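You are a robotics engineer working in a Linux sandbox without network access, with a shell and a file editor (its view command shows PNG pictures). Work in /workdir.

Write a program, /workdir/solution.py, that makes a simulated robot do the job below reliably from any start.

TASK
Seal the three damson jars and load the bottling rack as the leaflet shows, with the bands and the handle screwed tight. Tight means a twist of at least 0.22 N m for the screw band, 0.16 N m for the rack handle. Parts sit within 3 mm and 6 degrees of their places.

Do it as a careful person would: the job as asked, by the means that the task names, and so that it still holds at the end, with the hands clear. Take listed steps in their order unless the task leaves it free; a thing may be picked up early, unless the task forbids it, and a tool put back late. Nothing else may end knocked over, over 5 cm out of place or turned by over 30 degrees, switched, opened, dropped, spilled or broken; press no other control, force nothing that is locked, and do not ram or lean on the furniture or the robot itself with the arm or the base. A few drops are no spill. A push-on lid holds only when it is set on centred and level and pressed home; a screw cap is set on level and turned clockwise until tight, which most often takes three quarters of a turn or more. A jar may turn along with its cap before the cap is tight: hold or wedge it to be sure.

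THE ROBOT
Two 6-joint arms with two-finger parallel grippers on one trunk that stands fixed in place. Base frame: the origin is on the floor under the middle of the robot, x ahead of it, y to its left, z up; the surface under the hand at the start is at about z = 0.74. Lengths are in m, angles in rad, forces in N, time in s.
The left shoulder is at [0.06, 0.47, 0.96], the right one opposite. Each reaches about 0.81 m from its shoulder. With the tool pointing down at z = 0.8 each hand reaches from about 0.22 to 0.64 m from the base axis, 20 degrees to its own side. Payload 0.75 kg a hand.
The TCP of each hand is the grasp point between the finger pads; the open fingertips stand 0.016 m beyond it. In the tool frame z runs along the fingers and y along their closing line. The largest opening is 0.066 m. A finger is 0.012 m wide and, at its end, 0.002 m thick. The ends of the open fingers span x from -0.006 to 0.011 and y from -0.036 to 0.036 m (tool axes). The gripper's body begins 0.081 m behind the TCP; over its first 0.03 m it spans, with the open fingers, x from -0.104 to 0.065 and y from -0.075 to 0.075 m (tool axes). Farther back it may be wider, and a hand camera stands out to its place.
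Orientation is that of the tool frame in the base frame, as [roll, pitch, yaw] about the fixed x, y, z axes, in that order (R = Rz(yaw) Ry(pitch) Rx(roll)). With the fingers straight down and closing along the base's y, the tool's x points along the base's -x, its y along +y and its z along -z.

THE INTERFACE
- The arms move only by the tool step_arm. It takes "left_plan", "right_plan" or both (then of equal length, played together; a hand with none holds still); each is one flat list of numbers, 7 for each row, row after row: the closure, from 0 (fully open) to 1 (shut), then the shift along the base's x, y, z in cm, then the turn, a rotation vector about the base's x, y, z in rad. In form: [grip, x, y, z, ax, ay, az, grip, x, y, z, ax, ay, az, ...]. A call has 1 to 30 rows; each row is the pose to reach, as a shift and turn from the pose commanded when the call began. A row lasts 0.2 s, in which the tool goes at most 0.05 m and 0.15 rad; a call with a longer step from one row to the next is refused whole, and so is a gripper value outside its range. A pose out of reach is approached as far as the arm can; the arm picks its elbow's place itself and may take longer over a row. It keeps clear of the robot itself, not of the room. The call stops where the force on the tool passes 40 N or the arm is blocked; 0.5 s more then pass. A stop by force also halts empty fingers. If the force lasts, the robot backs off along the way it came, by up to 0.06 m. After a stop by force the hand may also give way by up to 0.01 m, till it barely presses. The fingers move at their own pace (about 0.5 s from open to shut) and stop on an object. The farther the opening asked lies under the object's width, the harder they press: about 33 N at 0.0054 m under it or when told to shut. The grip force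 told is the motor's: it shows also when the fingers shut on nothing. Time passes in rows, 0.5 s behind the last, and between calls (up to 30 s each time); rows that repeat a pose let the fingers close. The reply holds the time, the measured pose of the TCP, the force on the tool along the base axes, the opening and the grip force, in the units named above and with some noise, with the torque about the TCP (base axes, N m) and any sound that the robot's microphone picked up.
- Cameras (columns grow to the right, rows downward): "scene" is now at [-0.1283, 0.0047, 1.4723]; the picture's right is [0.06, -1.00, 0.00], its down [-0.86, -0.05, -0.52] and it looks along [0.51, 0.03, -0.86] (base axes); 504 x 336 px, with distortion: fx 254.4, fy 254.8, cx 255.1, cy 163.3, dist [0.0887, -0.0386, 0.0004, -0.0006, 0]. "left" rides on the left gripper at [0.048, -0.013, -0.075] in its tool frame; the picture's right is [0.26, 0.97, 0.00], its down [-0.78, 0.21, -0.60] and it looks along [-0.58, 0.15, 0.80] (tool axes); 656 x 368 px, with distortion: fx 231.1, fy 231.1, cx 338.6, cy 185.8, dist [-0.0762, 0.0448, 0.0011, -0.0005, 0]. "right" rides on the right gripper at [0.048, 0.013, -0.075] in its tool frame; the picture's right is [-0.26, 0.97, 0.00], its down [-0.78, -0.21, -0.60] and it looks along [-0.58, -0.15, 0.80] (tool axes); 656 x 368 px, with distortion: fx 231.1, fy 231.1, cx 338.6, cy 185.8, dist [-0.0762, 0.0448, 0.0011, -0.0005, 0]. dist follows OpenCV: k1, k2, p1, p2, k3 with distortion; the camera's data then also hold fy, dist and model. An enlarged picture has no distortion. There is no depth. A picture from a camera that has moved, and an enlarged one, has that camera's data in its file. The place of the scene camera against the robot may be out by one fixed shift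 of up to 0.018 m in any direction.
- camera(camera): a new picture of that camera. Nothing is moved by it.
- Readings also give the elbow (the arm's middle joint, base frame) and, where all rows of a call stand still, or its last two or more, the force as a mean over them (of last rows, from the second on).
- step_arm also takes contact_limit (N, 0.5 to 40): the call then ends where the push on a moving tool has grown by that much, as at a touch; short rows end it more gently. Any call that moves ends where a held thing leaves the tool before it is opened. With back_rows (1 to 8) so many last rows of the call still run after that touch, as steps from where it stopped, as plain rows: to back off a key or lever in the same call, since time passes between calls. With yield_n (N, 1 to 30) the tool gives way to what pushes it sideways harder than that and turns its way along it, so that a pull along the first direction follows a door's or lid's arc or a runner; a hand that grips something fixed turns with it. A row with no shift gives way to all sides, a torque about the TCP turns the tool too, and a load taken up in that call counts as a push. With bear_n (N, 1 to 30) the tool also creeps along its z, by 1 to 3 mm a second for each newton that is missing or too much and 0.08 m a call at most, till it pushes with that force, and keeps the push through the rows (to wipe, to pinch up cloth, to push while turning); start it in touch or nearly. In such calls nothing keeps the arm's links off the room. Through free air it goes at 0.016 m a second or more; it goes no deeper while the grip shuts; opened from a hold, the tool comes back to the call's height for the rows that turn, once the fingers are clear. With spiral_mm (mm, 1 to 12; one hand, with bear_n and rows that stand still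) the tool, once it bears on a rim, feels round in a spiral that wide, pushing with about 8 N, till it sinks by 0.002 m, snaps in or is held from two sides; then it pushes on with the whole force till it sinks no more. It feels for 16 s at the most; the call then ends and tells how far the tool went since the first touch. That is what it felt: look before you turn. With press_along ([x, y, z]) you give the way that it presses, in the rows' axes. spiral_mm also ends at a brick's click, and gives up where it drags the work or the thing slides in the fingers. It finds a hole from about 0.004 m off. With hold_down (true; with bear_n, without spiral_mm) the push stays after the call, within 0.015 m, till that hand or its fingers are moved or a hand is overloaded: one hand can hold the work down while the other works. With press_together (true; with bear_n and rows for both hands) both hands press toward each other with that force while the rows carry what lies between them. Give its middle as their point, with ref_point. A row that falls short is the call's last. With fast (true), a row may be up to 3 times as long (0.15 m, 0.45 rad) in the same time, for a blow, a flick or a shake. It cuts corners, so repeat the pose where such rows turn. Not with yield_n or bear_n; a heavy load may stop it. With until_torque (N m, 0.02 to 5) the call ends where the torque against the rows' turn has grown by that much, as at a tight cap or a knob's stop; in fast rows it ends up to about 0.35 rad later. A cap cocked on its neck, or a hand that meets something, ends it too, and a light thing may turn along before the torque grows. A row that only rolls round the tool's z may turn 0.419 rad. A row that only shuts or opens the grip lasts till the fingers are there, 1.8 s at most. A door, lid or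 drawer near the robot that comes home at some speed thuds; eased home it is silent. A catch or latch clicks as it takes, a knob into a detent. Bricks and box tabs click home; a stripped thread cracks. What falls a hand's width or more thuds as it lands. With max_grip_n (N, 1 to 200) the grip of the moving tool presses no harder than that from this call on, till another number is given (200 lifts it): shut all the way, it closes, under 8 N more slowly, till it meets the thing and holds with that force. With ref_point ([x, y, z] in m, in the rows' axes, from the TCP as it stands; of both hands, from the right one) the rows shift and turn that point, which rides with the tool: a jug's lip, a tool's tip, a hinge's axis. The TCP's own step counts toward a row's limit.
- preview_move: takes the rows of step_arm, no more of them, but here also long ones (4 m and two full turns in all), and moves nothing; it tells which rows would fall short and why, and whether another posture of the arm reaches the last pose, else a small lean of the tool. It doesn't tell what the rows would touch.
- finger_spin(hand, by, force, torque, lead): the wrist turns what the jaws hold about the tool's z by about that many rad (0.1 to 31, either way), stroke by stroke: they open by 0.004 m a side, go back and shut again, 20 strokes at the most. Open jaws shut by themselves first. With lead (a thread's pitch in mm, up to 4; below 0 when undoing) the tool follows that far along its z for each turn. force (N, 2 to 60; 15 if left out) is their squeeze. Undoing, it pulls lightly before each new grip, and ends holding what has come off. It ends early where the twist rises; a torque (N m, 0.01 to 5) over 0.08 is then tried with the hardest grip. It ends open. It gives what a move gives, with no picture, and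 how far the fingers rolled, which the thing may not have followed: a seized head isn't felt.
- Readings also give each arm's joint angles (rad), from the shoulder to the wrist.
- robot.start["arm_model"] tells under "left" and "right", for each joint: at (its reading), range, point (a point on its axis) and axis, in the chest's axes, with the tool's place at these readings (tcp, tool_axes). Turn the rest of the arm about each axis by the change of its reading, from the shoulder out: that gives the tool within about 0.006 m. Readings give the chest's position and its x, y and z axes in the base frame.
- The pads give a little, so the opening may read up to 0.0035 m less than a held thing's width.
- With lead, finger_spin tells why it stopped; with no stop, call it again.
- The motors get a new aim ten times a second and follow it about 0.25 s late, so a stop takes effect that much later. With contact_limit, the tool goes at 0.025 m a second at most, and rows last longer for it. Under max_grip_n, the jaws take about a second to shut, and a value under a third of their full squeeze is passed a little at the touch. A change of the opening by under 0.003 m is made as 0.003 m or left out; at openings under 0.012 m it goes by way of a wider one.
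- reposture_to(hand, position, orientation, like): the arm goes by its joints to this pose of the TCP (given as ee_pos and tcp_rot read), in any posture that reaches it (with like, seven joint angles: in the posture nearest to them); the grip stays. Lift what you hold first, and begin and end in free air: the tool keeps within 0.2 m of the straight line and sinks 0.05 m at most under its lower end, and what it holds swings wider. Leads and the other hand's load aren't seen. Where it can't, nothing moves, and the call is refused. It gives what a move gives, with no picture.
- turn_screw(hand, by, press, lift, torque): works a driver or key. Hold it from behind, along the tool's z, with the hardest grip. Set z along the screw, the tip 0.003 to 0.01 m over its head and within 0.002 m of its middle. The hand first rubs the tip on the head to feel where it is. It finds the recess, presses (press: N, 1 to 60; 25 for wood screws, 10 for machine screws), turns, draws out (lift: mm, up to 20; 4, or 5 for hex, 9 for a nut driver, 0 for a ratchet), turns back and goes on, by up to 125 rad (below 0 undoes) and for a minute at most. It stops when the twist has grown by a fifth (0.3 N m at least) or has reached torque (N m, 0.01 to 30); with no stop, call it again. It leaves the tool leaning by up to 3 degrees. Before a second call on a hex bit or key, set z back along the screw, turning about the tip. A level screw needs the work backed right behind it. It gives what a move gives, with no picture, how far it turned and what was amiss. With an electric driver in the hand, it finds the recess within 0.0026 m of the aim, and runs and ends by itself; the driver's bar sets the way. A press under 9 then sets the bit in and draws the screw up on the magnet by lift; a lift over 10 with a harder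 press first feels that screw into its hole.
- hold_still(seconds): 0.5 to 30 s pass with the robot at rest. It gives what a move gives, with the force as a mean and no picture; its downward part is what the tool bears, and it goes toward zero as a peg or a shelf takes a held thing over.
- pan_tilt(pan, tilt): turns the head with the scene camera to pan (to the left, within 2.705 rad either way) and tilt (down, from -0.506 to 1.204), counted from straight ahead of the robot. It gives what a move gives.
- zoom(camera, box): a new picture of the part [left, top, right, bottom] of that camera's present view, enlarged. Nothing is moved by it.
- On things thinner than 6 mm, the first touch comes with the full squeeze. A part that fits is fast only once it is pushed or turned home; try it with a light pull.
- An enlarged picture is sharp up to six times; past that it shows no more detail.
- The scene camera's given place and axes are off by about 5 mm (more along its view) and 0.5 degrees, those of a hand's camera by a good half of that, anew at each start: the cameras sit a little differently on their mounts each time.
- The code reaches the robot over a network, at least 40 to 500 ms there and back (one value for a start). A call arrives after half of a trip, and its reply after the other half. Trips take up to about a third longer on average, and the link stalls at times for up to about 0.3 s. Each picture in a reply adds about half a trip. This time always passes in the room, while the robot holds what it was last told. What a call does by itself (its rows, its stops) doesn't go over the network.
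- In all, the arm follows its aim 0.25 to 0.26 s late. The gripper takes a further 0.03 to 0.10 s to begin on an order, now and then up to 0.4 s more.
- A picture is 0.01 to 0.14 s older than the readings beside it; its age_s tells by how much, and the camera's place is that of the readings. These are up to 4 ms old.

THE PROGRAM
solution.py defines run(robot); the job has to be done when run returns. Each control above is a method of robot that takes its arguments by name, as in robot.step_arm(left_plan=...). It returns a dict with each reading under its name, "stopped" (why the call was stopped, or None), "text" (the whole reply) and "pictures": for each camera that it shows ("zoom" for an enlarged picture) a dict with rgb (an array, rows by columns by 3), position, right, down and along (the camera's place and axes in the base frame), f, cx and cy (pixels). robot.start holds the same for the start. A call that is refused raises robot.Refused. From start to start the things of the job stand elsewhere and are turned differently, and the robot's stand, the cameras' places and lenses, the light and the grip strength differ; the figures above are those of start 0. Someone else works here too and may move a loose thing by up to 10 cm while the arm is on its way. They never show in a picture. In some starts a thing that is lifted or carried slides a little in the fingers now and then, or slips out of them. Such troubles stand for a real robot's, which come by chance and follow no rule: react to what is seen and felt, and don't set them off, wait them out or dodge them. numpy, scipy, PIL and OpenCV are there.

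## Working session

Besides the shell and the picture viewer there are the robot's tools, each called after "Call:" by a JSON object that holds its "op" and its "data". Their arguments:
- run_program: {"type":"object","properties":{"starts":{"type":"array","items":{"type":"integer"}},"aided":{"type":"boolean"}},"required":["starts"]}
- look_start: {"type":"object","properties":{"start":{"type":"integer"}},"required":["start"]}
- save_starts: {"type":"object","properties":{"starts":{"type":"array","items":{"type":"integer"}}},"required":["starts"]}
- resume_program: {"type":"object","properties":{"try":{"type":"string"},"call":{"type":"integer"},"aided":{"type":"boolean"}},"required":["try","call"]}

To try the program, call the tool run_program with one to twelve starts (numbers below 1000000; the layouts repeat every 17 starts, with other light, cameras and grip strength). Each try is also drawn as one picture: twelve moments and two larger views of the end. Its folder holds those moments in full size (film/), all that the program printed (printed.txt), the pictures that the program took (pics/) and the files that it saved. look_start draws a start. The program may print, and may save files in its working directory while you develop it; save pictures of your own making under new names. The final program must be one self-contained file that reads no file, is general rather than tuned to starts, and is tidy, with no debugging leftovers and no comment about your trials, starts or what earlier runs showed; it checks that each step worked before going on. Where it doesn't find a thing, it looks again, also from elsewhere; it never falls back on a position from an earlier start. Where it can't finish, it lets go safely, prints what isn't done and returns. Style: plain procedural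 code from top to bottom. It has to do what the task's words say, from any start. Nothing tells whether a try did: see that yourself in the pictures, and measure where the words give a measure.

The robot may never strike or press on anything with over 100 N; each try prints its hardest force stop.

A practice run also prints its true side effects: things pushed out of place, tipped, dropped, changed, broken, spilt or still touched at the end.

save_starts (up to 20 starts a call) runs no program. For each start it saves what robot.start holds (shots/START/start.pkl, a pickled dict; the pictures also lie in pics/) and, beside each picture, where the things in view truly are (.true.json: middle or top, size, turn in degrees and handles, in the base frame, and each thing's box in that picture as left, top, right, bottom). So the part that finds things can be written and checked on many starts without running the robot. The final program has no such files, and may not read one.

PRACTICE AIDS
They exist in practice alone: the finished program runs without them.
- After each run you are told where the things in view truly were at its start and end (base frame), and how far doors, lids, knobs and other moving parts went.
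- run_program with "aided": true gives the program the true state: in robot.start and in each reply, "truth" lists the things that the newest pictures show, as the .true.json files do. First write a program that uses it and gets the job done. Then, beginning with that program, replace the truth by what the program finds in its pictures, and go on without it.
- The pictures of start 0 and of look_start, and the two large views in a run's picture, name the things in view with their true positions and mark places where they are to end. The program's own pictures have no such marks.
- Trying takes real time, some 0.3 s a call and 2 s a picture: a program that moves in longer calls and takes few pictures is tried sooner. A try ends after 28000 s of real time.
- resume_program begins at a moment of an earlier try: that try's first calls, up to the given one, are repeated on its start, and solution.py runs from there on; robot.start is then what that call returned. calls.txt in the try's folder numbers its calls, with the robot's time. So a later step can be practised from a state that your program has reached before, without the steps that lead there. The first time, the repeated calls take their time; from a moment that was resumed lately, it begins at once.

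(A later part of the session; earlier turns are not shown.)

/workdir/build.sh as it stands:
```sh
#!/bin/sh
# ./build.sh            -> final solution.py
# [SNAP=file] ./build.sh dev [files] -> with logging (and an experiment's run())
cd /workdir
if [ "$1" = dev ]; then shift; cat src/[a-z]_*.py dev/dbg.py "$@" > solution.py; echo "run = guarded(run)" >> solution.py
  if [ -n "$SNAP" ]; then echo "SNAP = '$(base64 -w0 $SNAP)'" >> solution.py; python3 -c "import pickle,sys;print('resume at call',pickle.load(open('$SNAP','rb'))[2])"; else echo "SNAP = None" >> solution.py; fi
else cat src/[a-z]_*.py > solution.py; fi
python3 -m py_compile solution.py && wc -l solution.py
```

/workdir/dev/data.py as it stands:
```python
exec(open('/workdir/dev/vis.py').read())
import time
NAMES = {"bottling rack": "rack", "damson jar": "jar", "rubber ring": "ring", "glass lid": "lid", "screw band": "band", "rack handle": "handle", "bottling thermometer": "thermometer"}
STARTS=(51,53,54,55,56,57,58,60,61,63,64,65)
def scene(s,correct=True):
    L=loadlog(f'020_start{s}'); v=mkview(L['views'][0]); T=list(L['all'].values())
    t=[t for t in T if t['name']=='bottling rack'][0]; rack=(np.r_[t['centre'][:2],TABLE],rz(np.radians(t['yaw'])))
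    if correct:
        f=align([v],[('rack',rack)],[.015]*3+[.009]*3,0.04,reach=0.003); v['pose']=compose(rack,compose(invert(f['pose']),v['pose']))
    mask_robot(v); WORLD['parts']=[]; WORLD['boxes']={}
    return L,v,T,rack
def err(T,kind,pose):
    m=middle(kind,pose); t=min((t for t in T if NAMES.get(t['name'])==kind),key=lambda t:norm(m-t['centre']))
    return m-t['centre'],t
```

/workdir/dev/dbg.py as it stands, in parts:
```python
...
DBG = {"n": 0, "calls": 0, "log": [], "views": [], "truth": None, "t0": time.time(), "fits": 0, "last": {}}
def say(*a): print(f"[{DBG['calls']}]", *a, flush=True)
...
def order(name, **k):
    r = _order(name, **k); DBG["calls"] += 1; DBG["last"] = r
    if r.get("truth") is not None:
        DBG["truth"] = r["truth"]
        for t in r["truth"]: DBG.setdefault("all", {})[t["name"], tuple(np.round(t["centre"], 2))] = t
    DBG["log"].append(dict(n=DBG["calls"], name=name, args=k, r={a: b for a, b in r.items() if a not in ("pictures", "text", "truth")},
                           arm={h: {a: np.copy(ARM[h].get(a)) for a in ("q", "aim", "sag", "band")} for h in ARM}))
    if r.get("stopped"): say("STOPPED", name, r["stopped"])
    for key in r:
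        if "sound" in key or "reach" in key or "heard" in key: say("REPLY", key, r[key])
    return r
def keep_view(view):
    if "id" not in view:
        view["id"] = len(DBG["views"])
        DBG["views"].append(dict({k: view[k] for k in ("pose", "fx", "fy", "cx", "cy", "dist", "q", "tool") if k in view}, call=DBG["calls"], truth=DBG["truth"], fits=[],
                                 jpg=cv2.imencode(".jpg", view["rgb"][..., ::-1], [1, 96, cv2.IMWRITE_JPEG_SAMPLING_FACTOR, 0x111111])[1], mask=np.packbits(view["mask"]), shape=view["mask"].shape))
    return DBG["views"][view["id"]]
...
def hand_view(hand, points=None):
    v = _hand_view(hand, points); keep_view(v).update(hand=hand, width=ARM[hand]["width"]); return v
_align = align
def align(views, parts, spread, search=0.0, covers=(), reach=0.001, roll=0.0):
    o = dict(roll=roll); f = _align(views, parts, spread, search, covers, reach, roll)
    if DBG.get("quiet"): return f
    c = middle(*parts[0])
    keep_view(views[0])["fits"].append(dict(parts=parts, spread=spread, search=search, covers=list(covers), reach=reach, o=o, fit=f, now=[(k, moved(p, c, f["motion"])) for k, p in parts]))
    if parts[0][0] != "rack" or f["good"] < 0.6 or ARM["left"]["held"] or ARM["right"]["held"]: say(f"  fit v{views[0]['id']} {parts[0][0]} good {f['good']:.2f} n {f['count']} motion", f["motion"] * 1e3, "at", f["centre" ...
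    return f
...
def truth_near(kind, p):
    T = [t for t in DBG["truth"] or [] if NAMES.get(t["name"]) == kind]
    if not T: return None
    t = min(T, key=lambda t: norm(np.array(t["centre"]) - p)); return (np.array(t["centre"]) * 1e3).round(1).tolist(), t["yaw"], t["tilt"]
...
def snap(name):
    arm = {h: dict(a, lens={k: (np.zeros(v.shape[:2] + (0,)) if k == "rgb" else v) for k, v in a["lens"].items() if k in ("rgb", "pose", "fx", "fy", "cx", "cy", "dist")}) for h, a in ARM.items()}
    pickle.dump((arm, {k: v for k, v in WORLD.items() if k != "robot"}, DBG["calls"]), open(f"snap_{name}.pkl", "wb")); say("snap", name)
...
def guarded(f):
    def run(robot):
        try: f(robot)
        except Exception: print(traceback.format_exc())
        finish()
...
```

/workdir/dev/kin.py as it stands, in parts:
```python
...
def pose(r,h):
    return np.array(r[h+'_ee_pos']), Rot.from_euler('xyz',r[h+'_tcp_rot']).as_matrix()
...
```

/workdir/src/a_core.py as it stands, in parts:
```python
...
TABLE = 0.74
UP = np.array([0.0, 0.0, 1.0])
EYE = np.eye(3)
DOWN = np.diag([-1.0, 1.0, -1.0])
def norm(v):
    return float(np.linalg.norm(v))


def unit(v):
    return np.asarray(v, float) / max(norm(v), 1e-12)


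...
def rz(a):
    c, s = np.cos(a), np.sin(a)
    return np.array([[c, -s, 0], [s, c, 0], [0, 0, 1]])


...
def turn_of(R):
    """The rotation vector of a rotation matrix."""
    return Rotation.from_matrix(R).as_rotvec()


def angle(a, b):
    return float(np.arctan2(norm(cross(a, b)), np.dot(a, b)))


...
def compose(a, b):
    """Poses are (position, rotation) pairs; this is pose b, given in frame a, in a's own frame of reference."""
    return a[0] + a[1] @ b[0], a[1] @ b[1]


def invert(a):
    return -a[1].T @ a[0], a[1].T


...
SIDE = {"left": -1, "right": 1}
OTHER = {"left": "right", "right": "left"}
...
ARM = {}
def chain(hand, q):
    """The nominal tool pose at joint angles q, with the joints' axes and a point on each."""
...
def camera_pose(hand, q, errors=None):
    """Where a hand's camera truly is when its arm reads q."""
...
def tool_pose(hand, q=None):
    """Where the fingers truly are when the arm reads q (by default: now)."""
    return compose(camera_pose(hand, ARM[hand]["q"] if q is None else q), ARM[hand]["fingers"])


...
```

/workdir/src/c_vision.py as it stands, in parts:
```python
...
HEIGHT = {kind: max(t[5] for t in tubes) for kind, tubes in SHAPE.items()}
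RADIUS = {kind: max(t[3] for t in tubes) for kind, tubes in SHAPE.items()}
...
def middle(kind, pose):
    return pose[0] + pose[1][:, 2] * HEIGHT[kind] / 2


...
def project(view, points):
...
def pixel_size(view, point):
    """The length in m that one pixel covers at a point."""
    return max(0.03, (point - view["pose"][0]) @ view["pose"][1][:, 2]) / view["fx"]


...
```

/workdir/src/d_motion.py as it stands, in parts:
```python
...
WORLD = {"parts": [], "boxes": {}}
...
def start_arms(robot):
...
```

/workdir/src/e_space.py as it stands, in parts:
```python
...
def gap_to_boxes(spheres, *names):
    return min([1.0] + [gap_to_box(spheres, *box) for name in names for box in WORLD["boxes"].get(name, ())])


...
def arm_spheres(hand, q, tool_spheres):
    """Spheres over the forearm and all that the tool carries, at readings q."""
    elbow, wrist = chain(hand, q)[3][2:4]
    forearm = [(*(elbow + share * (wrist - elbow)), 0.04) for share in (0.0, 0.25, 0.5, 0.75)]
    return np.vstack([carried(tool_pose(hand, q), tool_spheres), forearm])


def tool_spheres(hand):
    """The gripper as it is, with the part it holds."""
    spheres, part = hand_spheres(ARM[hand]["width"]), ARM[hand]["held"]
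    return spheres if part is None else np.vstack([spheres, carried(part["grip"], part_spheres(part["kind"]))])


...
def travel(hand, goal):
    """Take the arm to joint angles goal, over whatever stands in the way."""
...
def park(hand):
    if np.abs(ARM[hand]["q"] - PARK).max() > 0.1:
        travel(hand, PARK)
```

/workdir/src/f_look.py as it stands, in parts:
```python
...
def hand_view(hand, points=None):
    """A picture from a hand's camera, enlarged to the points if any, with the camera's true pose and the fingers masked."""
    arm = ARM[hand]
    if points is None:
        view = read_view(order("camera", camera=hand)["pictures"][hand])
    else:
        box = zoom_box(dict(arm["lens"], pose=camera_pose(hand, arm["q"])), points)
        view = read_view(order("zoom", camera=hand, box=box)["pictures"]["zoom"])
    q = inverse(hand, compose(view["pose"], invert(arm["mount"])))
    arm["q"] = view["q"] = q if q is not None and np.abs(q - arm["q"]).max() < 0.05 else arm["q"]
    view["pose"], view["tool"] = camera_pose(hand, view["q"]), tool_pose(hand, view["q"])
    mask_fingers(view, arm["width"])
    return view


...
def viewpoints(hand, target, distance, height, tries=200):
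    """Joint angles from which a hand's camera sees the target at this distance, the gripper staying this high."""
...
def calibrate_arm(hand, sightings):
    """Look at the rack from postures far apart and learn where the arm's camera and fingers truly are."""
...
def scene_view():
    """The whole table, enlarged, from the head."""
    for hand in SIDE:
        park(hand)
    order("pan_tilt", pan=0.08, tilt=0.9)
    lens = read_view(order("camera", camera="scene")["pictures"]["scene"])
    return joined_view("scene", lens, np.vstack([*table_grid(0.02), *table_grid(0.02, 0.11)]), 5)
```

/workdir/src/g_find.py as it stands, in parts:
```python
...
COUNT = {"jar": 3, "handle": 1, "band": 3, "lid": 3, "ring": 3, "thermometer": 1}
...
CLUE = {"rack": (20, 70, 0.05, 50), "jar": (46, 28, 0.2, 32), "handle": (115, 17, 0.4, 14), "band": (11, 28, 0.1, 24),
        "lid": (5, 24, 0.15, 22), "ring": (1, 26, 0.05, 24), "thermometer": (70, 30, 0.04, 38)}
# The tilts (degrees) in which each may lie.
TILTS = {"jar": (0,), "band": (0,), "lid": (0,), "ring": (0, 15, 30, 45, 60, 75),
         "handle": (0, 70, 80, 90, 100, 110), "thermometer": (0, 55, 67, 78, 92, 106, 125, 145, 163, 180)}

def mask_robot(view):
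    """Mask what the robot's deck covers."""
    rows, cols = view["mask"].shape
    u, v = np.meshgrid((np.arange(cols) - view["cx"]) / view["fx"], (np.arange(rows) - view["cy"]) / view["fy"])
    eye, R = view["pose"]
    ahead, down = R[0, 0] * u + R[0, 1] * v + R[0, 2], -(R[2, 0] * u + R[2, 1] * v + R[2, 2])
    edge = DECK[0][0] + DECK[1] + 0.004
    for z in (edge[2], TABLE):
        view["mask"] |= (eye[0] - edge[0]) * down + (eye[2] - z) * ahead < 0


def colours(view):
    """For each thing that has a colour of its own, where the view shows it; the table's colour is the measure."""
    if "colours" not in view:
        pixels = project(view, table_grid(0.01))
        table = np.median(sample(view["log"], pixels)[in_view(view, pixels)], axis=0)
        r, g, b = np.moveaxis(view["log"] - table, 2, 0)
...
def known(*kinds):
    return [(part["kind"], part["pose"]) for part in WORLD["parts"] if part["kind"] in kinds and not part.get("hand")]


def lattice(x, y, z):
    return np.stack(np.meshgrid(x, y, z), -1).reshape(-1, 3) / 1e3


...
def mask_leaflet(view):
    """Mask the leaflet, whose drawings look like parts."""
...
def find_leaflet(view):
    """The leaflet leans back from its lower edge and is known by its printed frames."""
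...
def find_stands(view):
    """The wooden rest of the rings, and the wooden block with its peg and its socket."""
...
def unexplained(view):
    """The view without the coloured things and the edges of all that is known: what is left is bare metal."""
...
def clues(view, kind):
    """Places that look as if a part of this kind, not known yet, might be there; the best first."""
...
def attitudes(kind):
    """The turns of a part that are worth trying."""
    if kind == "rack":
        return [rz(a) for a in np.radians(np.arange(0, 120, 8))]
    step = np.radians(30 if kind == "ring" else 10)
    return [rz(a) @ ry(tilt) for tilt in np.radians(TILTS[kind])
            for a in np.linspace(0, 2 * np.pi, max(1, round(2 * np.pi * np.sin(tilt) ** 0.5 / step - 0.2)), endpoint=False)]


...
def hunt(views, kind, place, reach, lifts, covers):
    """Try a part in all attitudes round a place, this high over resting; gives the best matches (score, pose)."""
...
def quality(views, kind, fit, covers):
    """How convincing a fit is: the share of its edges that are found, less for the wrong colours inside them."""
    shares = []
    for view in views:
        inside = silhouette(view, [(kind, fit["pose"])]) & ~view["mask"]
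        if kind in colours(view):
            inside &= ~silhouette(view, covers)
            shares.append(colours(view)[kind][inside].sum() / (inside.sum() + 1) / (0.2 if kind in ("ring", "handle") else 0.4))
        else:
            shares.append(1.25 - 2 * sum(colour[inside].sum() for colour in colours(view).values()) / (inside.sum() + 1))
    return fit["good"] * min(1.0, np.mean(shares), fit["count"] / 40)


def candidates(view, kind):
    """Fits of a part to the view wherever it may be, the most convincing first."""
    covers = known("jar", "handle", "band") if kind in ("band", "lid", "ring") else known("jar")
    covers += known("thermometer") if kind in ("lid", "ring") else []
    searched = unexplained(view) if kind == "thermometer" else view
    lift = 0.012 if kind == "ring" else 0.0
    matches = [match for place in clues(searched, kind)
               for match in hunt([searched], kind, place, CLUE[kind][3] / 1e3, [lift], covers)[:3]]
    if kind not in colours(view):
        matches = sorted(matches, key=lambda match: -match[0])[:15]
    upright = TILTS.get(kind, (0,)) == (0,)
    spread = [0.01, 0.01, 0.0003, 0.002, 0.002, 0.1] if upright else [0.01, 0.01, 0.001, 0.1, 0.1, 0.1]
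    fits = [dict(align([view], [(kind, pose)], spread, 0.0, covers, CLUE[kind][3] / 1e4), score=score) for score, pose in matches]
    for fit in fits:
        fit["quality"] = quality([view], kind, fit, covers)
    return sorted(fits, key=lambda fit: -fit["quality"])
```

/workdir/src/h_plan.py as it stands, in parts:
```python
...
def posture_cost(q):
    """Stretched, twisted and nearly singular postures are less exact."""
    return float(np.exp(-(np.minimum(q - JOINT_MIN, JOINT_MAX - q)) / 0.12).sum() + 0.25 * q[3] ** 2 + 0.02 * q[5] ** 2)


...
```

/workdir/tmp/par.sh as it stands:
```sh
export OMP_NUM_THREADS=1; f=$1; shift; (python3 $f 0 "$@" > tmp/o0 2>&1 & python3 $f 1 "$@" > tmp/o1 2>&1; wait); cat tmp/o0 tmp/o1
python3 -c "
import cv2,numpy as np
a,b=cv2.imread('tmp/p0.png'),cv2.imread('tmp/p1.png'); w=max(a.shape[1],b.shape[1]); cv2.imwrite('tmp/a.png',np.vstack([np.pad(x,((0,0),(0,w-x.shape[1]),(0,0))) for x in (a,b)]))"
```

View /workdir/tmp/a.png

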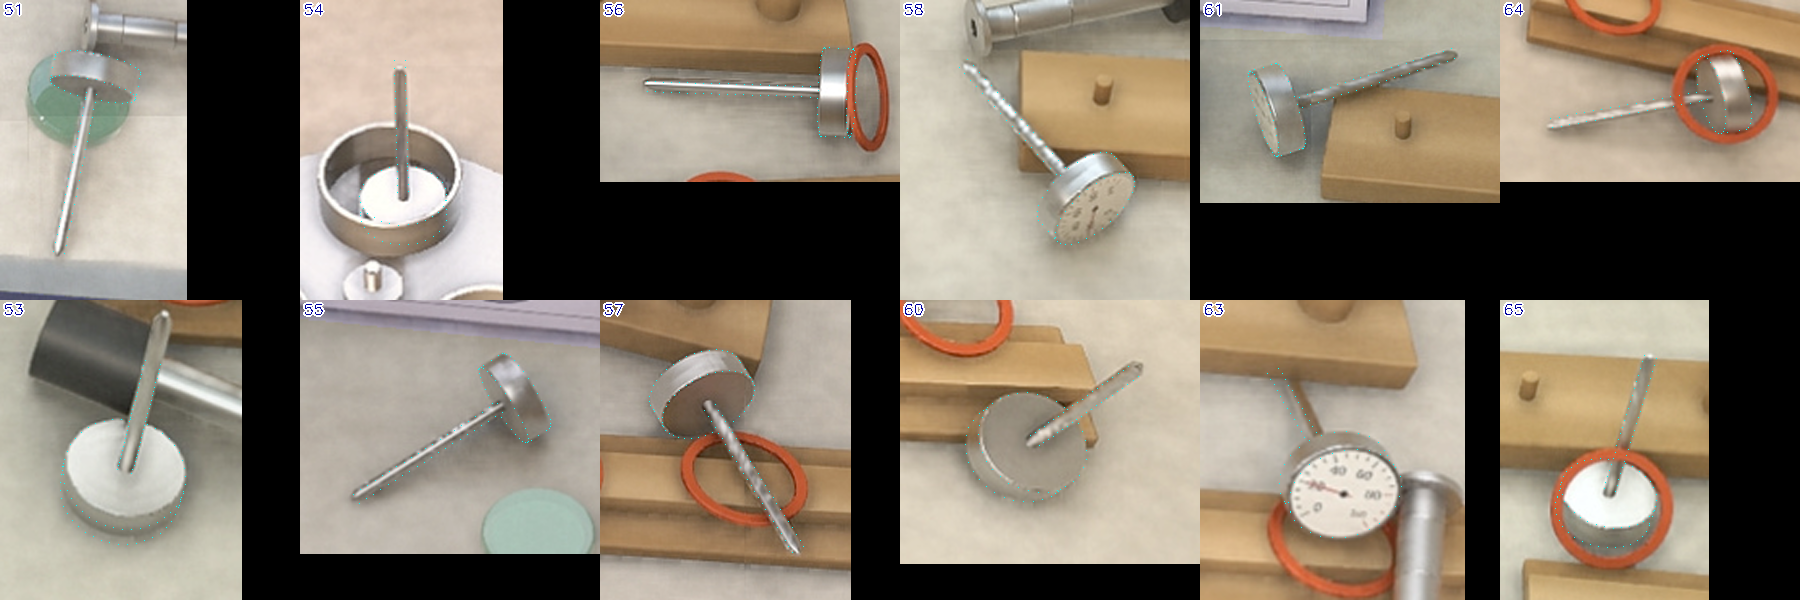

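```bash
cd /workdir
python3 - <<'E'
s=open('src/g_find.py').read()
s=s.replace('''    """Mask what the robot's deck covers."""''','''    """Mask what the robot's deck and arms cover."""''')
s=s.replace('''        view["mask"] |= (eye[0] - edge[0]) * down + (eye[2] - z) * ahead < 0
''','''        view["mask"] |= (eye[0] - edge[0]) * down + (eye[2] - z) * ahead < 0
    mask = np.uint8(view["mask"])
    for hand in () if "tool" in view else SIDE:
        for *centre, radius in arm_spheres(hand, ARM[hand]["q"], tool_spheres(hand)):
            pixel = np.clip(project(view, centre), -9e3, 9e3).astype(int).tolist()
            cv2.circle(mask, pixel, int((1.2 * radius + 0.015) / pixel_size(view, np.array(centre))), 1, -1)
    view["mask"] = mask > 0
''')
s=s.replace('''    return fit["good"] * min(1.0, np.mean(shares), fit["count"] / 40)''','''    axis = fit["pose"][1][:, 2]
    if kind == "ring":
        facing = max(abs(unit(fit["centre"] - view["pose"][0]) @ axis) for view in views)
        shares = np.minimum(shares, min(facing / 0.3, 0.9 + 0.1 * axis[2] ** 8))
    return fit["good"] * min(1.0, np.mean(shares), fit["count"] / 40)''')
a=s.index("def candidates")
s=s[:a]+'''def candidates(view, kind):
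    """Fits of a part to the view wherever it may be, the most convincing first."""
    covers = known("jar", "handle", "band", "thermometer") if kind in ("band", "lid", "ring") else known("jar")
    searched = unexplained(view) if kind == "thermometer" else view
    matches = [match for place in clues(searched, kind)
               for match in hunt([searched], kind, place, CLUE[kind][3] / 1e3, [0.0], covers)[:3]]
    if kind not in colours(view):
        matches = sorted(matches, key=lambda match: -match[0])[:15]
    spread = [0.01, 0.01, 0.004, 0.1, 0.1, 0.1] if kind in TILTS else [0.01, 0.01, 0.0003, 0.002, 0.002, 0.1]
    fits = [align([view], [(kind, pose)], spread, 0.0, covers, CLUE[kind][3] / 1e4) for _, pose in matches]
    for fit in fits:
        fit["quality"] = quality([view], kind, fit, covers)
    return sorted(fits, key=lambda fit: -fit["quality"])


def others_than(*skip):
    return [(part["kind"], part["pose"]) for part in WORLD["parts"]
            if not part.get("hand") and not any(part is other for other in skip)]


def inspect(part):
    """Look at a part that may lie in any way from two sides; tells whether it is there."""
    kind, views = part["kind"], []
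    target = middle(kind, part["pose"])
    choices = [(hand, q, unit(camera_pose(hand, q)[0] - target)) for hand in SIDE if ARM[hand]["held"] is None
               for q in viewpoints(hand, target, 0.25, 0.115)]
    for _ in range(2 if choices else 0):
        hand, q, way = min(choices, key=lambda c: posture_cost(c[1]) - 2 * c[2][2] - sum(
            6 * min(0.7, angle(c[2], view["pose"][0] - target)) + (view["hand"] == c[0]) for view in views))
        park(OTHER[hand])
        travel(hand, q)
        views.append(hand_view(hand, target + 1e3 * (HEIGHT[kind] / 2 + 0.04) * lattice([-1, 1], [-1, 1], 0)))
        mask_robot(views[-1])
    if not views:
        return False
    covers = [(other, pose) for other, pose in others_than(part) if other != "ring"]
    clue = part["pose"][0] + part["pose"][1][:, 2] * CLUE[kind][0] / 1e3
    matches = hunt(views, kind, clue, 0.024, np.arange(0, 0.041, 0.004), covers)
    fits = [align(views, [(kind, pose)], [0.01] * 3 + [0.2] * 3, 0.0, covers, 0.003) for _, pose in matches[:8]]
    score, fit = max(((quality(views, kind, fit, covers), fit) for fit in fits), key=lambda pair: pair[0])
    part["pose"] = fit["pose"]
    return score > 0.4


def missing(kind):
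    return COUNT[kind] - sum(part["kind"] == kind for part in WORLD["parts"])


def forget(part):
    WORLD["parts"] = [other for other in WORLD["parts"] if other is not part]


def laid_flat(view, pose):
    """A level ring lies on its rest or else on the table, which settles how far along the line of sight it is."""
    ray = pose[0] - view["pose"][0]
    high, low = (pose[0] + ray * (TABLE + z - pose[0][2]) / ray[2] for z in (0.018, 0.0))
    return high if gap_to_boxes(np.r_[high, 0][None], "ring rest") < 0.012 else low, EYE


def gather(view):
    """Add the missing parts that this view shows."""
    for kind in [kind for kind in COUNT if missing(kind)]:
        tried = [middle(kind, pose) for _, pose in known(kind)]
        for fit in candidates(view, kind):
            apart = all(norm(fit["centre"] - centre) > 1.4 * RADIUS[kind] for centre in tried)
            if missing(kind) and apart and fit["quality"] > (0.5 if kind in ("ring", "thermometer") else 0.33):
                part = {"kind": kind, "pose": fit["pose"]}
                WORLD["parts"].append(part)
                tried.append(fit["centre"])
                if kind == "ring" and abs(fit["pose"][1][2, 2]) > 0.995:
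                    part["pose"] = laid_flat(view, fit["pose"])
                elif kind in TILTS and not inspect(part):
                    forget(part)


def sweep():
    """Views from the hands over all of the table, beginning where the robot's deck hides it from the head."""
    for x in (0.27, 0.44, 0.61):
        for hand, y in (("left", 0.5), ("left", 0.22), ("right", -0.08), ("right", -0.38)):
            target = np.array([x, y, TABLE])
            choices = viewpoints(hand, target, 0.32, 0.15, 400)
            if choices:
                park(OTHER[hand])
                travel(hand, min(choices, key=lambda q: norm(turn_of(tool_pose(hand, q)[1] @ DOWN.T) * [1, 0.6, 1.5])))
                view = hand_view(hand, target + lattice([-100, 100], [-150, 150], 0))
                mask_robot(view)
                mask_leaflet(view)
                yield view


def table_view():
    view = scene_view()
    view["pose"] = compose(WORLD["head error"], view["pose"])
    mask_robot(view)
    WORLD["boxes"].pop("leaflet", None)
    find_leaflet(view)
    mask_leaflet(view)
    return view


def find_rack(view):
    """The rack's pose, from this view or else from the hands."""
    for view in itertools.chain([view], sweep()):
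        fits = candidates(view, "rack")
        if fits and fits[0]["quality"] > (0.4 if "rack" in WORLD else 0.6):
            p, R = fits[0]["pose"]
            return np.r_[p[:2], TABLE], rz(np.arctan2(R[1, 0], R[0, 0]))
    raise RuntimeError("the rack is not found")


def get_bearings():
    """Find the rack, and by it learn the errors of both arms and of the head's camera."""
    WORLD["head error"], sightings = (np.zeros(3), EYE), []
    WORLD["rack"] = rack = {"kind": "rack", "pose": find_rack(table_view()), "done": True}
    WORLD["parts"] = [rack]
    for hand in SIDE:
        calibrate_arm(hand, sightings)
    view = scene_view()
    mask_robot(view)
    fit = align([view], [("rack", rack["pose"])], [0.015] * 3 + [0.009] * 3, 0.04, reach=0.003)
    if fit["good"] < 0.5:
        raise RuntimeError("the head does not see the rack where the hands did")
    WORLD["head error"] = compose(rack["pose"], invert(fit["pose"]))


def survey():
    """Forget the loose parts that are no longer seen where they were, and look for all that are missing."""
    view = table_view()
    find_stands(view)
    for part in [part for part in WORLD["parts"] if not part.get("done")]:
        covers = others_than(part)
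        fit = align([view], [(part["kind"], part["pose"])], [0.005] * 3 + [0.03] * 3, 0.008, covers)
        if quality([view], part["kind"], fit, covers) < 0.35 or norm(fit["motion"][:3]) > 0.009:
            forget(part)
    for view in itertools.chain([view], sweep()):
        gather(view)
        if not any(missing(kind) for kind in COUNT):
            break
    feet = [middle(*part) for part in others_than()] + [box[0][0] for spans in WORLD["boxes"].values() for box in spans]
    WORLD["table"] = cv2.convexHull(np.float32([*WORLD.get("table", ()), *np.array(feet)[:, :2]])).reshape(-1, 2)
'''
s=s.replace('''TILTS = {"jar": (0,), "band": (0,), "lid": (0,), "ring": (0, 15, 30, 45, 60, 75),
         "handle": (0, 70, 80, 90, 100, 110), "thermometer"''','''TILTS = {"ring": (0, 15, 30, 45, 60, 75), "handle": (0, 70, 80, 90, 100, 110),
         "thermometer"''')
s=s.replace("np.radians(TILTS[kind])","np.radians(TILTS.get(kind, (0,)))").replace("# The tilts (degrees) in which each may lie.","# The tilts (degrees) in which those may lie that do not simply stand.")
open('src/g_find.py','w').write(s)
s=open('src/a_core.py').read()
s=s.replace('import cv2\n','import itertools\n\nimport cv2\n')
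open('src/a_core.py','w').write(s)
s=open('src/f_look.py').read()
s=s.replace('''    view["pose"], view["tool"] = camera_pose(hand, view["q"]), tool_pose(hand, view["q"])''','''    view.update(pose=camera_pose(hand, view["q"]), tool=tool_pose(hand, view["q"]), hand=hand)''')
s=s.replace('''    order("pan_tilt", pan=0.08, tilt=0.9)
    lens''','''    lens''')
open('src/f_look.py','w').write(s)
s=open('dev/dbg.py').read()
s=s.replace('''    if DBG.get("quiet"): return f''','''    if DBG.get("quiet"): return f''')
s+='''
def quietly(f):
    def g(*a, **k):
        q = DBG.get("quiet"); DBG["quiet"] = True
        try: return f(*a, **k)
        finally: DBG["quiet"] = q
    return g
_candidates = quietly(candidates)
def candidates(view, kind):
    F = _candidates(view, kind); d = keep_view(view); seen = []
    for f in F:
        if all(norm(f["centre"] - g["centre"]) > 0.025 for g in seen) and len(seen) < COUNT.get(kind, 1) + 1: seen.append(f)
    d["fits"] += [dict(parts=[(kind, f["pose"])], now=[(kind, f["pose"])], covers=[], fit=f) for f in seen]
    say(f"  cand v{d['id']} {kind}", " ".join(f"{f['quality']:.2f}@{(f['centre'] * 1e3).round().astype(int).tolist()}" for f in seen)); return F
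_inspect = inspect; _quality = quality
def inspect(part):
    best = []
    def q(views, kind, fit, covers): best.append((_quality(views, kind, fit, covers), len(best), fit, views, covers)); return best[-1][0]
    globals()["quality"] = q
    try: ok = quietly(_inspect)(part)
    finally: globals()["quality"] = _quality
    if best:
        s, _, f, views, covers = max(best)
        for v in views: keep_view(v)["fits"].append(dict(parts=[(part["kind"], f["pose"])], now=[(part["kind"], f["pose"])], covers=covers, fit=f))
        say(f"  inspect v{views[0]['id']} {part['kind']} {ok}", [round(float(b[0]), 2) for b in best], show(part))
    return ok
def show(part):
    k = part["kind"]; m = middle(k, part["pose"]); t = truth_near(k, m - WORLD.get("d", 0))
    return f"{k} {(m * 1e3).round().astype(int).tolist()} tilt {np.degrees(angle(part['pose'][1][:, 2], UP)):.0f}" + (f" err {((m - WORLD.get('d', 0)) * 1e3 - t[0]).round(1).tolist()} t{t[2]}" if t else "")
_bearings = get_bearings
def get_bearings():
    _bearings(); t = truth_near("rack", np.zeros(3))
    if t: WORLD["d"] = np.r_[WORLD["rack"]["pose"][0][:2] - np.array(t[0][:2]) / 1e3, 0]
    say("bearings", WORLD.get("d", np.zeros(3)) * 1e3, "head", (compose(WORLD["head error"], WORLD["rack"]["pose"])[0] - WORLD["rack"]["pose"][0]) * 1e3, turn_of(WORLD["head error"][1]) * 1e3)
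'''
s=s.replace('''    if r.get("truth") is not None:
        DBG["truth"] = r["truth"]''','''    if r.get("truth") is not None:
        new = r["truth"]; DBG["truth"] = new + [t for t in DBG["truth"] or [] if not any(t["name"] == u["name"] and norm(np.subtract(t["centre"], u["centre"])) < 0.04 for u in new)][:40]; DBG["truth_now"] = new''')
s=s.replace("truth=DBG[\"truth\"], fits","truth=DBG.get(\"truth_now\"), fits")
s=s.replace('''keep_view(v).update(hand=hand''','''keep_view(v).update(hand=hand''')
open('dev/dbg.py','w').write(s)
E
cat > dev/t9.py <<'E'
def run(robot):
    start_arms(robot); order("pan_tilt", pan=0.08, tilt=0.9)
    get_bearings(); survey(); snap("survey")
    for h in SIDE: park(h)
    order("camera", camera="scene")
    for p in WORLD["parts"]: say(show(p))
E
./build.sh dev dev/t9.py
```

```text
1647 solution.py
```

Call:
{"op": "run_program", "data": {"starts": [69,76,79,83,84], "aided": true}}

```text
start 69: the program ran to its end; ended at 13 s after 21 calls; force stops 0; side effects: none; picture: runs/021_start69/film.png
truly, at the start (base frame, m): bottling rack middle [0.444, -0.022, 0.757], turned -94.0 degrees; damson jar middle [0.405, 0.176, 0.786], turned -22.0 degrees; rubber ring middle [0.461, -0.271, 0.759], turned -80.0 degrees; glass lid middle [0.365, -0.521, 0.745], turned 113.0 degrees; damson jar middle [0.618, -0.049, 0.786], turned 34.0 degrees; rubber ring middle [0.475, -0.355, 0.759], turned -81.0 degrees; glass lid middle [0.32, -0.217, 0.745], turned 130.0 degrees; damson jar middle [0.504, 0.227, 0.786], turned -133.0 degrees; rubber ring middle [0.491, -0.437, 0.759], turned -77.0 degrees; glass lid middle [0.326, -0.366, 0.745], turned 92.0 degrees; bottling thermometer middle [0.374, -0.377,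 0.752], turned -57.0 degrees; screw band middle [0.301, 0.446, 0.751], turned -70.0 degrees; screw band middle [0.374, 0.282, 0.751], turned 77.0 degrees; screw band middle [0.606, 0.241, 0.751], turned 137.0 degrees; rack handle middle [0.57, -0.43, 0.756], turned 35.0 degrees; ring rest middle [0.475, -0.355, 0.749], turned -80.0 degrees
truly, at the end (base frame, m): bottling rack middle [0.444, -0.022, 0.757], turned -94.0 degrees; damson jar middle [0.405, 0.176, 0.786], turned -22.0 degrees; rubber ring middle [0.461, -0.271, 0.759], turned -80.0 degrees; glass lid middle [0.365, -0.521, 0.745], turned 113.0 degrees; damson jar middle [0.618, -0.049, 0.786], turned 34.0 degrees; rubber ring middle [0.475, -0.355, 0.759], turned -81.0 degrees; glass lid middle [0.32, -0.217, 0.745], turned 130.0 degrees; damson jar middle [0.504, 0.227, 0.786], turned -133.0 degrees; rubber ring middle [0.491, -0.437, 0.759], turned -77.0 degrees; glass lid middle [0.326, -0.366, 0.745], turned 92.0 degrees; bottling thermometer middle [0.374, -0.377, 0.752], turned -57.0 degrees; screw band middle [0.301, 0.446, 0.751], turned -70.0 degrees; screw band middle [0.374, 0.282, 0.751], turned 77.0 degrees; screw band middle [0.606, 0.241, 0.751], turned 137.0 degrees; rack handle middle [0.57, -0.43, 0.756], turned 35.0 degrees; ring rest middle [0.475, -0.355, 0.749], turned -80.0 degrees
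Traceback (most recent call last):
  File "solution.py", line 1602, in run
    try: f(robot)
         ~^^^^^^^
  File "solution.py", line 1642, in run
    get_bearings(); survey(); snap("survey")
    ~~~~~~~~~~~~^^
  File "solution.py", line 1637, in get_bearings
    _bearings(); t = truth_near("rack", np.zeros(3))
    ~~~~~~~~~^^
  File "solution.py", line 1293, in get_bearings
    WORLD["rack"] = rack = {"kind": "rack", "pose": find_rack(table_view()), "done": True}
                                                    ~~~~~~~~~^^^^^^^^^^^^^^
  File "solution.py", line 1283, in find_rack
    fits = candidates(view, "rack")
  File "solution.py", line 1619, in candidates
    say(f"  cand v{d['id']} {kind}", " ".join(f"{f['quality']:.2f}@{(f['centre'] * 1e3).round().astype(int).tolist()}" for f in seen)); return F
                   ~^^^^^^
KeyError: 'id'

[21] snap end
[21] real time 24 cpu 7 pictures 1

start 76: the program ran to its end; ended at 18 s after 21 calls; force stops 0; side effects: none; picture: runs/021_start76/film.png
truly, at the start (base frame, m): bottling rack middle [0.373, -0.029, 0.757], turned -96.0 degrees; damson jar middle [0.578, 0.202, 0.786], turned 71.0 degrees; rubber ring middle [0.509, -0.22, 0.759], turned -90.0 degrees; glass lid middle [0.386, -0.336, 0.745], turned 178.0 degrees; damson jar middle [0.371, 0.208, 0.786], turned -15.0 degrees; rubber ring middle [0.509, -0.305, 0.759], turned -90.0 degrees; glass lid middle [0.284, -0.206, 0.745], turned -162.0 degrees; damson jar middle [0.644, 0.058, 0.786], turned 86.0 degrees; rubber ring middle [0.51, -0.39, 0.759], turned -90.0 degrees; glass lid middle [0.704, -0.369, 0.745], turned -108.0 degrees; bottling thermometer middle [0.382, -0.315, 0.758], turned 20.0 degrees;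 screw band middle [0.337, 0.332, 0.751], turned 166.0 degrees; screw band middle [0.516, 0.328, 0.751], turned -114.0 degrees; screw band middle [0.48, 0.23, 0.751], turned -50.0 degrees; rack handle middle [0.536, 0.087, 0.756], turned -109.0 degrees; ring rest middle [0.509, -0.305, 0.749], turned -90.0 degrees
truly, at the end (base frame, m): bottling rack middle [0.373, -0.029, 0.757], turned -96.0 degrees; damson jar middle [0.578, 0.202, 0.786], turned 71.0 degrees; rubber ring middle [0.509, -0.22, 0.759], turned -90.0 degrees; glass lid middle [0.386, -0.336, 0.745], turned 178.0 degrees; damson jar middle [0.371, 0.208, 0.786], turned -15.0 degrees; rubber ring middle [0.509, -0.305, 0.759], turned -90.0 degrees; glass lid middle [0.284, -0.206, 0.745], turned -162.0 degrees; damson jar middle [0.644, 0.058, 0.786], turned 86.0 degrees; rubber ring middle [0.51, -0.39, 0.759], turned -90.0 degrees; glass lid middle [0.704, -0.369, 0.745], turned -108.0 degrees; bottling thermometer middle [0.382, -0.315, 0.758], turned 20.0 degrees; screw band middle [0.337, 0.332, 0.751], turned 166.0 degrees; screw band middle [0.516, 0.328, 0.751], turned -114.0 degrees; screw band middle [0.48, 0.23, 0.751], turned -50.0 degrees; rack handle middle [0.536, 0.087, 0.756], turned -109.0 degrees; ring rest middle [0.509, -0.305, 0.749], turned -90.0 degrees
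Traceback (most recent call last):
  File "solution.py", line 1602, in run
    try: f(robot)
         ~^^^^^^^
  File "solution.py", line 1642, in run
    get_bearings(); survey(); snap("survey")
    ~~~~~~~~~~~~^^
  File "solution.py", line 1637, in get_bearings
    _bearings(); t = truth_near("rack", np.zeros(3))
    ~~~~~~~~~^^
  File "solution.py", line 1293, in get_bearings
    WORLD["rack"] = rack = {"kind": "rack", "pose": find_rack(table_view()), "done": True}
                                                    ~~~~~~~~~^^^^^^^^^^^^^^
  File "solution.py", line 1283, in find_rack
    fits = candidates(view, "rack")
  File "solution.py", line 1619, in candidates
    say(f"  cand v{d['id']} {kind}", " ".join(f"{f['quality']:.2f}@{(f['centre'] * 1e3).round().astype(int).tolist()}" for f in seen)); return F
                   ~^^^^^^
KeyError: 'id'

[21] snap end
[21] real time 27 cpu 7 pictures 1

start 79: the program ran to its end; ended at 13 s after 21 calls; force stops 0; side effects: none; picture: runs/021_start79/film.png
truly, at the start (base frame, m): bottling rack middle [0.387, 0.113, 0.757], turned -93.0 degrees; damson jar middle [0.601, 0.182, 0.786], turned -32.0 degrees; rubber ring middle [0.451, -0.088, 0.759], turned -93.0 degrees; glass lid middle [0.29, -0.067, 0.745], turned 9.0 degrees; damson jar middle [0.451, 0.433, 0.786], turned 66.0 degrees; rubber ring middle [0.447, -0.173, 0.759], turned -93.0 degrees; glass lid middle [0.349, -0.159, 0.745], turned -85.0 degrees; damson jar middle [0.286, 0.551, 0.786], turned -101.0 degrees; rubber ring middle [0.442, -0.257, 0.759], turned -93.0 degrees; glass lid middle [0.335, -0.283, 0.745], turned -41.0 degrees; bottling thermometer middle [0.534, -0.06, 0.755], turned -34.0 degrees; screw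 band middle [0.48, 0.559, 0.751], turned -130.0 degrees; screw band middle [0.36, 0.321, 0.751], turned 135.0 degrees; screw band middle [0.517, 0.322, 0.751], turned 132.0 degrees; rack handle middle [0.628, 0.092, 0.756], turned 152.0 degrees; ring rest middle [0.447, -0.173, 0.749], turned -93.0 degrees
truly, at the end (base frame, m): bottling rack middle [0.387, 0.113, 0.757], turned -93.0 degrees; damson jar middle [0.601, 0.182, 0.786], turned -32.0 degrees; rubber ring middle [0.451, -0.088, 0.759], turned -93.0 degrees; glass lid middle [0.29, -0.067, 0.745], turned 9.0 degrees; damson jar middle [0.451, 0.433, 0.786], turned 66.0 degrees; rubber ring middle [0.447, -0.173, 0.759], turned -93.0 degrees; glass lid middle [0.349, -0.159, 0.745], turned -85.0 degrees; damson jar middle [0.286, 0.551, 0.786], turned -101.0 degrees; rubber ring middle [0.442, -0.257, 0.759], turned -93.0 degrees; glass lid middle [0.335, -0.283, 0.745], turned -41.0 degrees; bottling thermometer middle [0.534, -0.06, 0.755], turned -34.0 degrees; screw band middle [0.48, 0.559, 0.751], turned -130.0 degrees; screw band middle [0.36, 0.321, 0.751], turned 135.0 degrees; screw band middle [0.517, 0.322, 0.751], turned 132.0 degrees; rack handle middle [0.628, 0.092, 0.756], turned 152.0 degrees; ring rest middle [0.447, -0.173, 0.749], turned -93.0 degrees
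Traceback (most recent call last):
  File "solution.py", line 1602, in run
    try: f(robot)
         ~^^^^^^^
  File "solution.py", line 1642, in run
    get_bearings(); survey(); snap("survey")
    ~~~~~~~~~~~~^^
  File "solution.py", line 1637, in get_bearings
    _bearings(); t = truth_near("rack", np.zeros(3))
    ~~~~~~~~~^^
  File "solution.py", line 1293, in get_bearings
    WORLD["rack"] = rack = {"kind": "rack", "pose": find_rack(table_view()), "done": True}
                                                    ~~~~~~~~~^^^^^^^^^^^^^^
  File "solution.py", line 1283, in find_rack
    fits = candidates(view, "rack")
  File "solution.py", line 1619, in candidates
    say(f"  cand v{d['id']} {kind}", " ".join(f"{f['quality']:.2f}@{(f['centre'] * 1e3).round().astype(int).tolist()}" for f in seen)); return F
                   ~^^^^^^
KeyError: 'id'

[21] snap end
[21] real time 22 cpu 7 pictures 1

start 83: the program ran to its end; ended at 19 s after 24 calls; force stops 0; side effects: none; picture: runs/021_start83/film.png
truly, at the start (base frame, m): bottling rack middle [0.331, 0.103, 0.757], turned 0.0 degrees; damson jar middle [0.364, 0.29, 0.786], turned -175.0 degrees; rubber ring middle [0.393, -0.074, 0.76], turned -88.0 degrees; glass lid middle [0.241, -0.261, 0.745], turned -149.0 degrees; damson jar middle [0.514, 0.4, 0.786], turned -20.0 degrees; rubber ring middle [0.386, -0.159, 0.759], turned -90.0 degrees; glass lid middle [0.553, 0.073, 0.745], turned 17.0 degrees; damson jar middle [0.23, 0.41, 0.786], turned -64.0 degrees; rubber ring middle [0.386, -0.244, 0.759], turned -90.0 degrees; glass lid middle [0.343, -0.375, 0.745], turned -100.0 degrees; bottling thermometer middle [0.256, -0.172, 0.789], turned 82.0 degrees; screw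 band middle [0.276, 0.627, 0.751], turned -118.0 degrees; screw band middle [0.396, 0.385, 0.751], turned 94.0 degrees; screw band middle [0.555, 0.222, 0.751], turned -136.0 degrees; rack handle middle [0.343, -0.1, 0.765], turned -106.0 degrees; ring rest middle [0.386, -0.159, 0.749], turned -90.0 degrees
truly, at the end (base frame, m): bottling rack middle [0.331, 0.103, 0.757], turned 0.0 degrees; damson jar middle [0.364, 0.29, 0.786], turned -175.0 degrees; rubber ring middle [0.393, -0.074, 0.76], turned -88.0 degrees; glass lid middle [0.241, -0.261, 0.745], turned -149.0 degrees; damson jar middle [0.514, 0.4, 0.786], turned -20.0 degrees; rubber ring middle [0.386, -0.159, 0.759], turned -90.0 degrees; glass lid middle [0.553, 0.073, 0.745], turned 17.0 degrees; damson jar middle [0.23, 0.41, 0.786], turned -64.0 degrees; rubber ring middle [0.386, -0.244, 0.759], turned -90.0 degrees; glass lid middle [0.343, -0.375, 0.745], turned -100.0 degrees; bottling thermometer middle [0.256, -0.172, 0.789], turned 82.0 degrees; screw band middle [0.276, 0.627, 0.751], turned -118.0 degrees; screw band middle [0.396, 0.385, 0.751], turned 94.0 degrees; screw band middle [0.555, 0.222, 0.751], turned -136.0 degrees; rack handle middle [0.343, -0.1, 0.765], turned -106.0 degrees; ring rest middle [0.386, -0.159, 0.749], turned -90.0 degrees
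Traceback (most recent call last):
  File "solution.py", line 1602, in run
    try: f(robot)
         ~^^^^^^^
  File "solution.py", line 1642, in run
    get_bearings(); survey(); snap("survey")
    ~~~~~~~~~~~~^^
  File "solution.py", line 1637, in get_bearings
    _bearings(); t = truth_near("rack", np.zeros(3))
    ~~~~~~~~~^^
  File "solution.py", line 1293, in get_bearings
    WORLD["rack"] = rack = {"kind": "rack", "pose": find_rack(table_view()), "done": True}
                                                    ~~~~~~~~~^^^^^^^^^^^^^^
  File "solution.py", line 1283, in find_rack
    fits = candidates(view, "rack")
  File "solution.py", line 1619, in candidates
    say(f"  cand v{d['id']} {kind}", " ".join(f"{f['quality']:.2f}@{(f['centre'] * 1e3).round().astype(int).tolist()}" for f in seen)); return F
                   ~^^^^^^
KeyError: 'id'

[24] snap end
[24] real time 31 cpu 8 pictures 1

start 84: the program ran to its end; ended at 11 s after 21 calls; force stops 0; side effects: none; picture: runs/021_start84/film.png
truly, at the start (base frame, m): bottling rack middle [0.35, 0.09, 0.757], turned -90.0 degrees; damson jar middle [0.525, 0.278, 0.786], turned 63.0 degrees; rubber ring middle [0.392, -0.124, 0.759], turned -89.0 degrees; glass lid middle [0.28, -0.108, 0.745], turned -147.0 degrees; damson jar middle [0.367, 0.288, 0.786], turned 24.0 degrees; rubber ring middle [0.393, -0.209, 0.759], turned -89.0 degrees; glass lid middle [0.606, -0.27, 0.745], turned 53.0 degrees; damson jar middle [0.22, 0.385, 0.786], turned -65.0 degrees; rubber ring middle [0.395, -0.294, 0.759], turned -89.0 degrees; glass lid middle [0.299, -0.235, 0.745], turned 115.0 degrees; bottling thermometer middle [0.24, -0.112, 0.752], turned 43.0 degrees; screw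 band middle [0.309, 0.459, 0.751], turned 170.0 degrees; screw band middle [0.552, 0.396, 0.751], turned 1.0 degrees; screw band middle [0.51, 0.565, 0.751], turned 45.0 degrees; rack handle middle [0.57, 0.087, 0.764], turned 2.0 degrees; ring rest middle [0.393, -0.209, 0.749], turned -89.0 degrees
truly, at the end (base frame, m): bottling rack middle [0.35, 0.09, 0.757], turned -90.0 degrees; damson jar middle [0.525, 0.278, 0.786], turned 63.0 degrees; rubber ring middle [0.392, -0.124, 0.759], turned -89.0 degrees; glass lid middle [0.28, -0.108, 0.745], turned -147.0 degrees; damson jar middle [0.367, 0.288, 0.786], turned 24.0 degrees; rubber ring middle [0.393, -0.209, 0.759], turned -89.0 degrees; glass lid middle [0.606, -0.27, 0.745], turned 53.0 degrees; damson jar middle [0.22, 0.385, 0.786], turned -65.0 degrees; rubber ring middle [0.395, -0.294, 0.759], turned -89.0 degrees; glass lid middle [0.299, -0.235, 0.745], turned 115.0 degrees; bottling thermometer middle [0.24, -0.112, 0.752], turned 43.0 degrees; screw band middle [0.309, 0.459, 0.751], turned 170.0 degrees; screw band middle [0.552, 0.396, 0.751], turned 1.0 degrees; screw band middle [0.51, 0.565, 0.751], turned 45.0 degrees; rack handle middle [0.57, 0.087, 0.764], turned 2.0 degrees; ring rest middle [0.393, -0.209, 0.749], turned -89.0 degrees
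Traceback (most recent call last):
  File "solution.py", line 1602, in run
    try: f(robot)
         ~^^^^^^^
  File "solution.py", line 1642, in run
    get_bearings(); survey(); snap("survey")
    ~~~~~~~~~~~~^^
  File "solution.py", line 1637, in get_bearings
    _bearings(); t = truth_near("rack", np.zeros(3))
    ~~~~~~~~~^^
  File "solution.py", line 1293, in get_bearings
    WORLD["rack"] = rack = {"kind": "rack", "pose": find_rack(table_view()), "done": True}
                                                    ~~~~~~~~~^^^^^^^^^^^^^^
  File "solution.py", line 1283, in find_rack
    fits = candidates(view, "rack")
  File "solution.py", line 1619, in candidates
    say(f"  cand v{d['id']} {kind}", " ".join(f"{f['quality']:.2f}@{(f['centre'] * 1e3).round().astype(int).tolist()}" for f in seen)); return F
                   ~^^^^^^
KeyError: 'id'

[21] snap end
[21] real time 24 cpu 7 pictures 1
```

```bash
cd /workdir && python3 - <<'E'
s=open('dev/dbg.py').read()
s=s.replace('''call=DBG["calls"], truth=''','''id=view["id"], call=DBG["calls"], truth=''')
s=s.replace('''except Exception: print(traceback.format_exc())''','''except Exception as e: say("CRASH", repr(e), [f"{t.name}:{t.lineno}" for t in traceback.extract_tb(e.__traceback__)[-5:]])''')
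open('dev/dbg.py','w').write(s)
E
./build.sh dev dev/t9.py
```

```text
1647 solution.py
```

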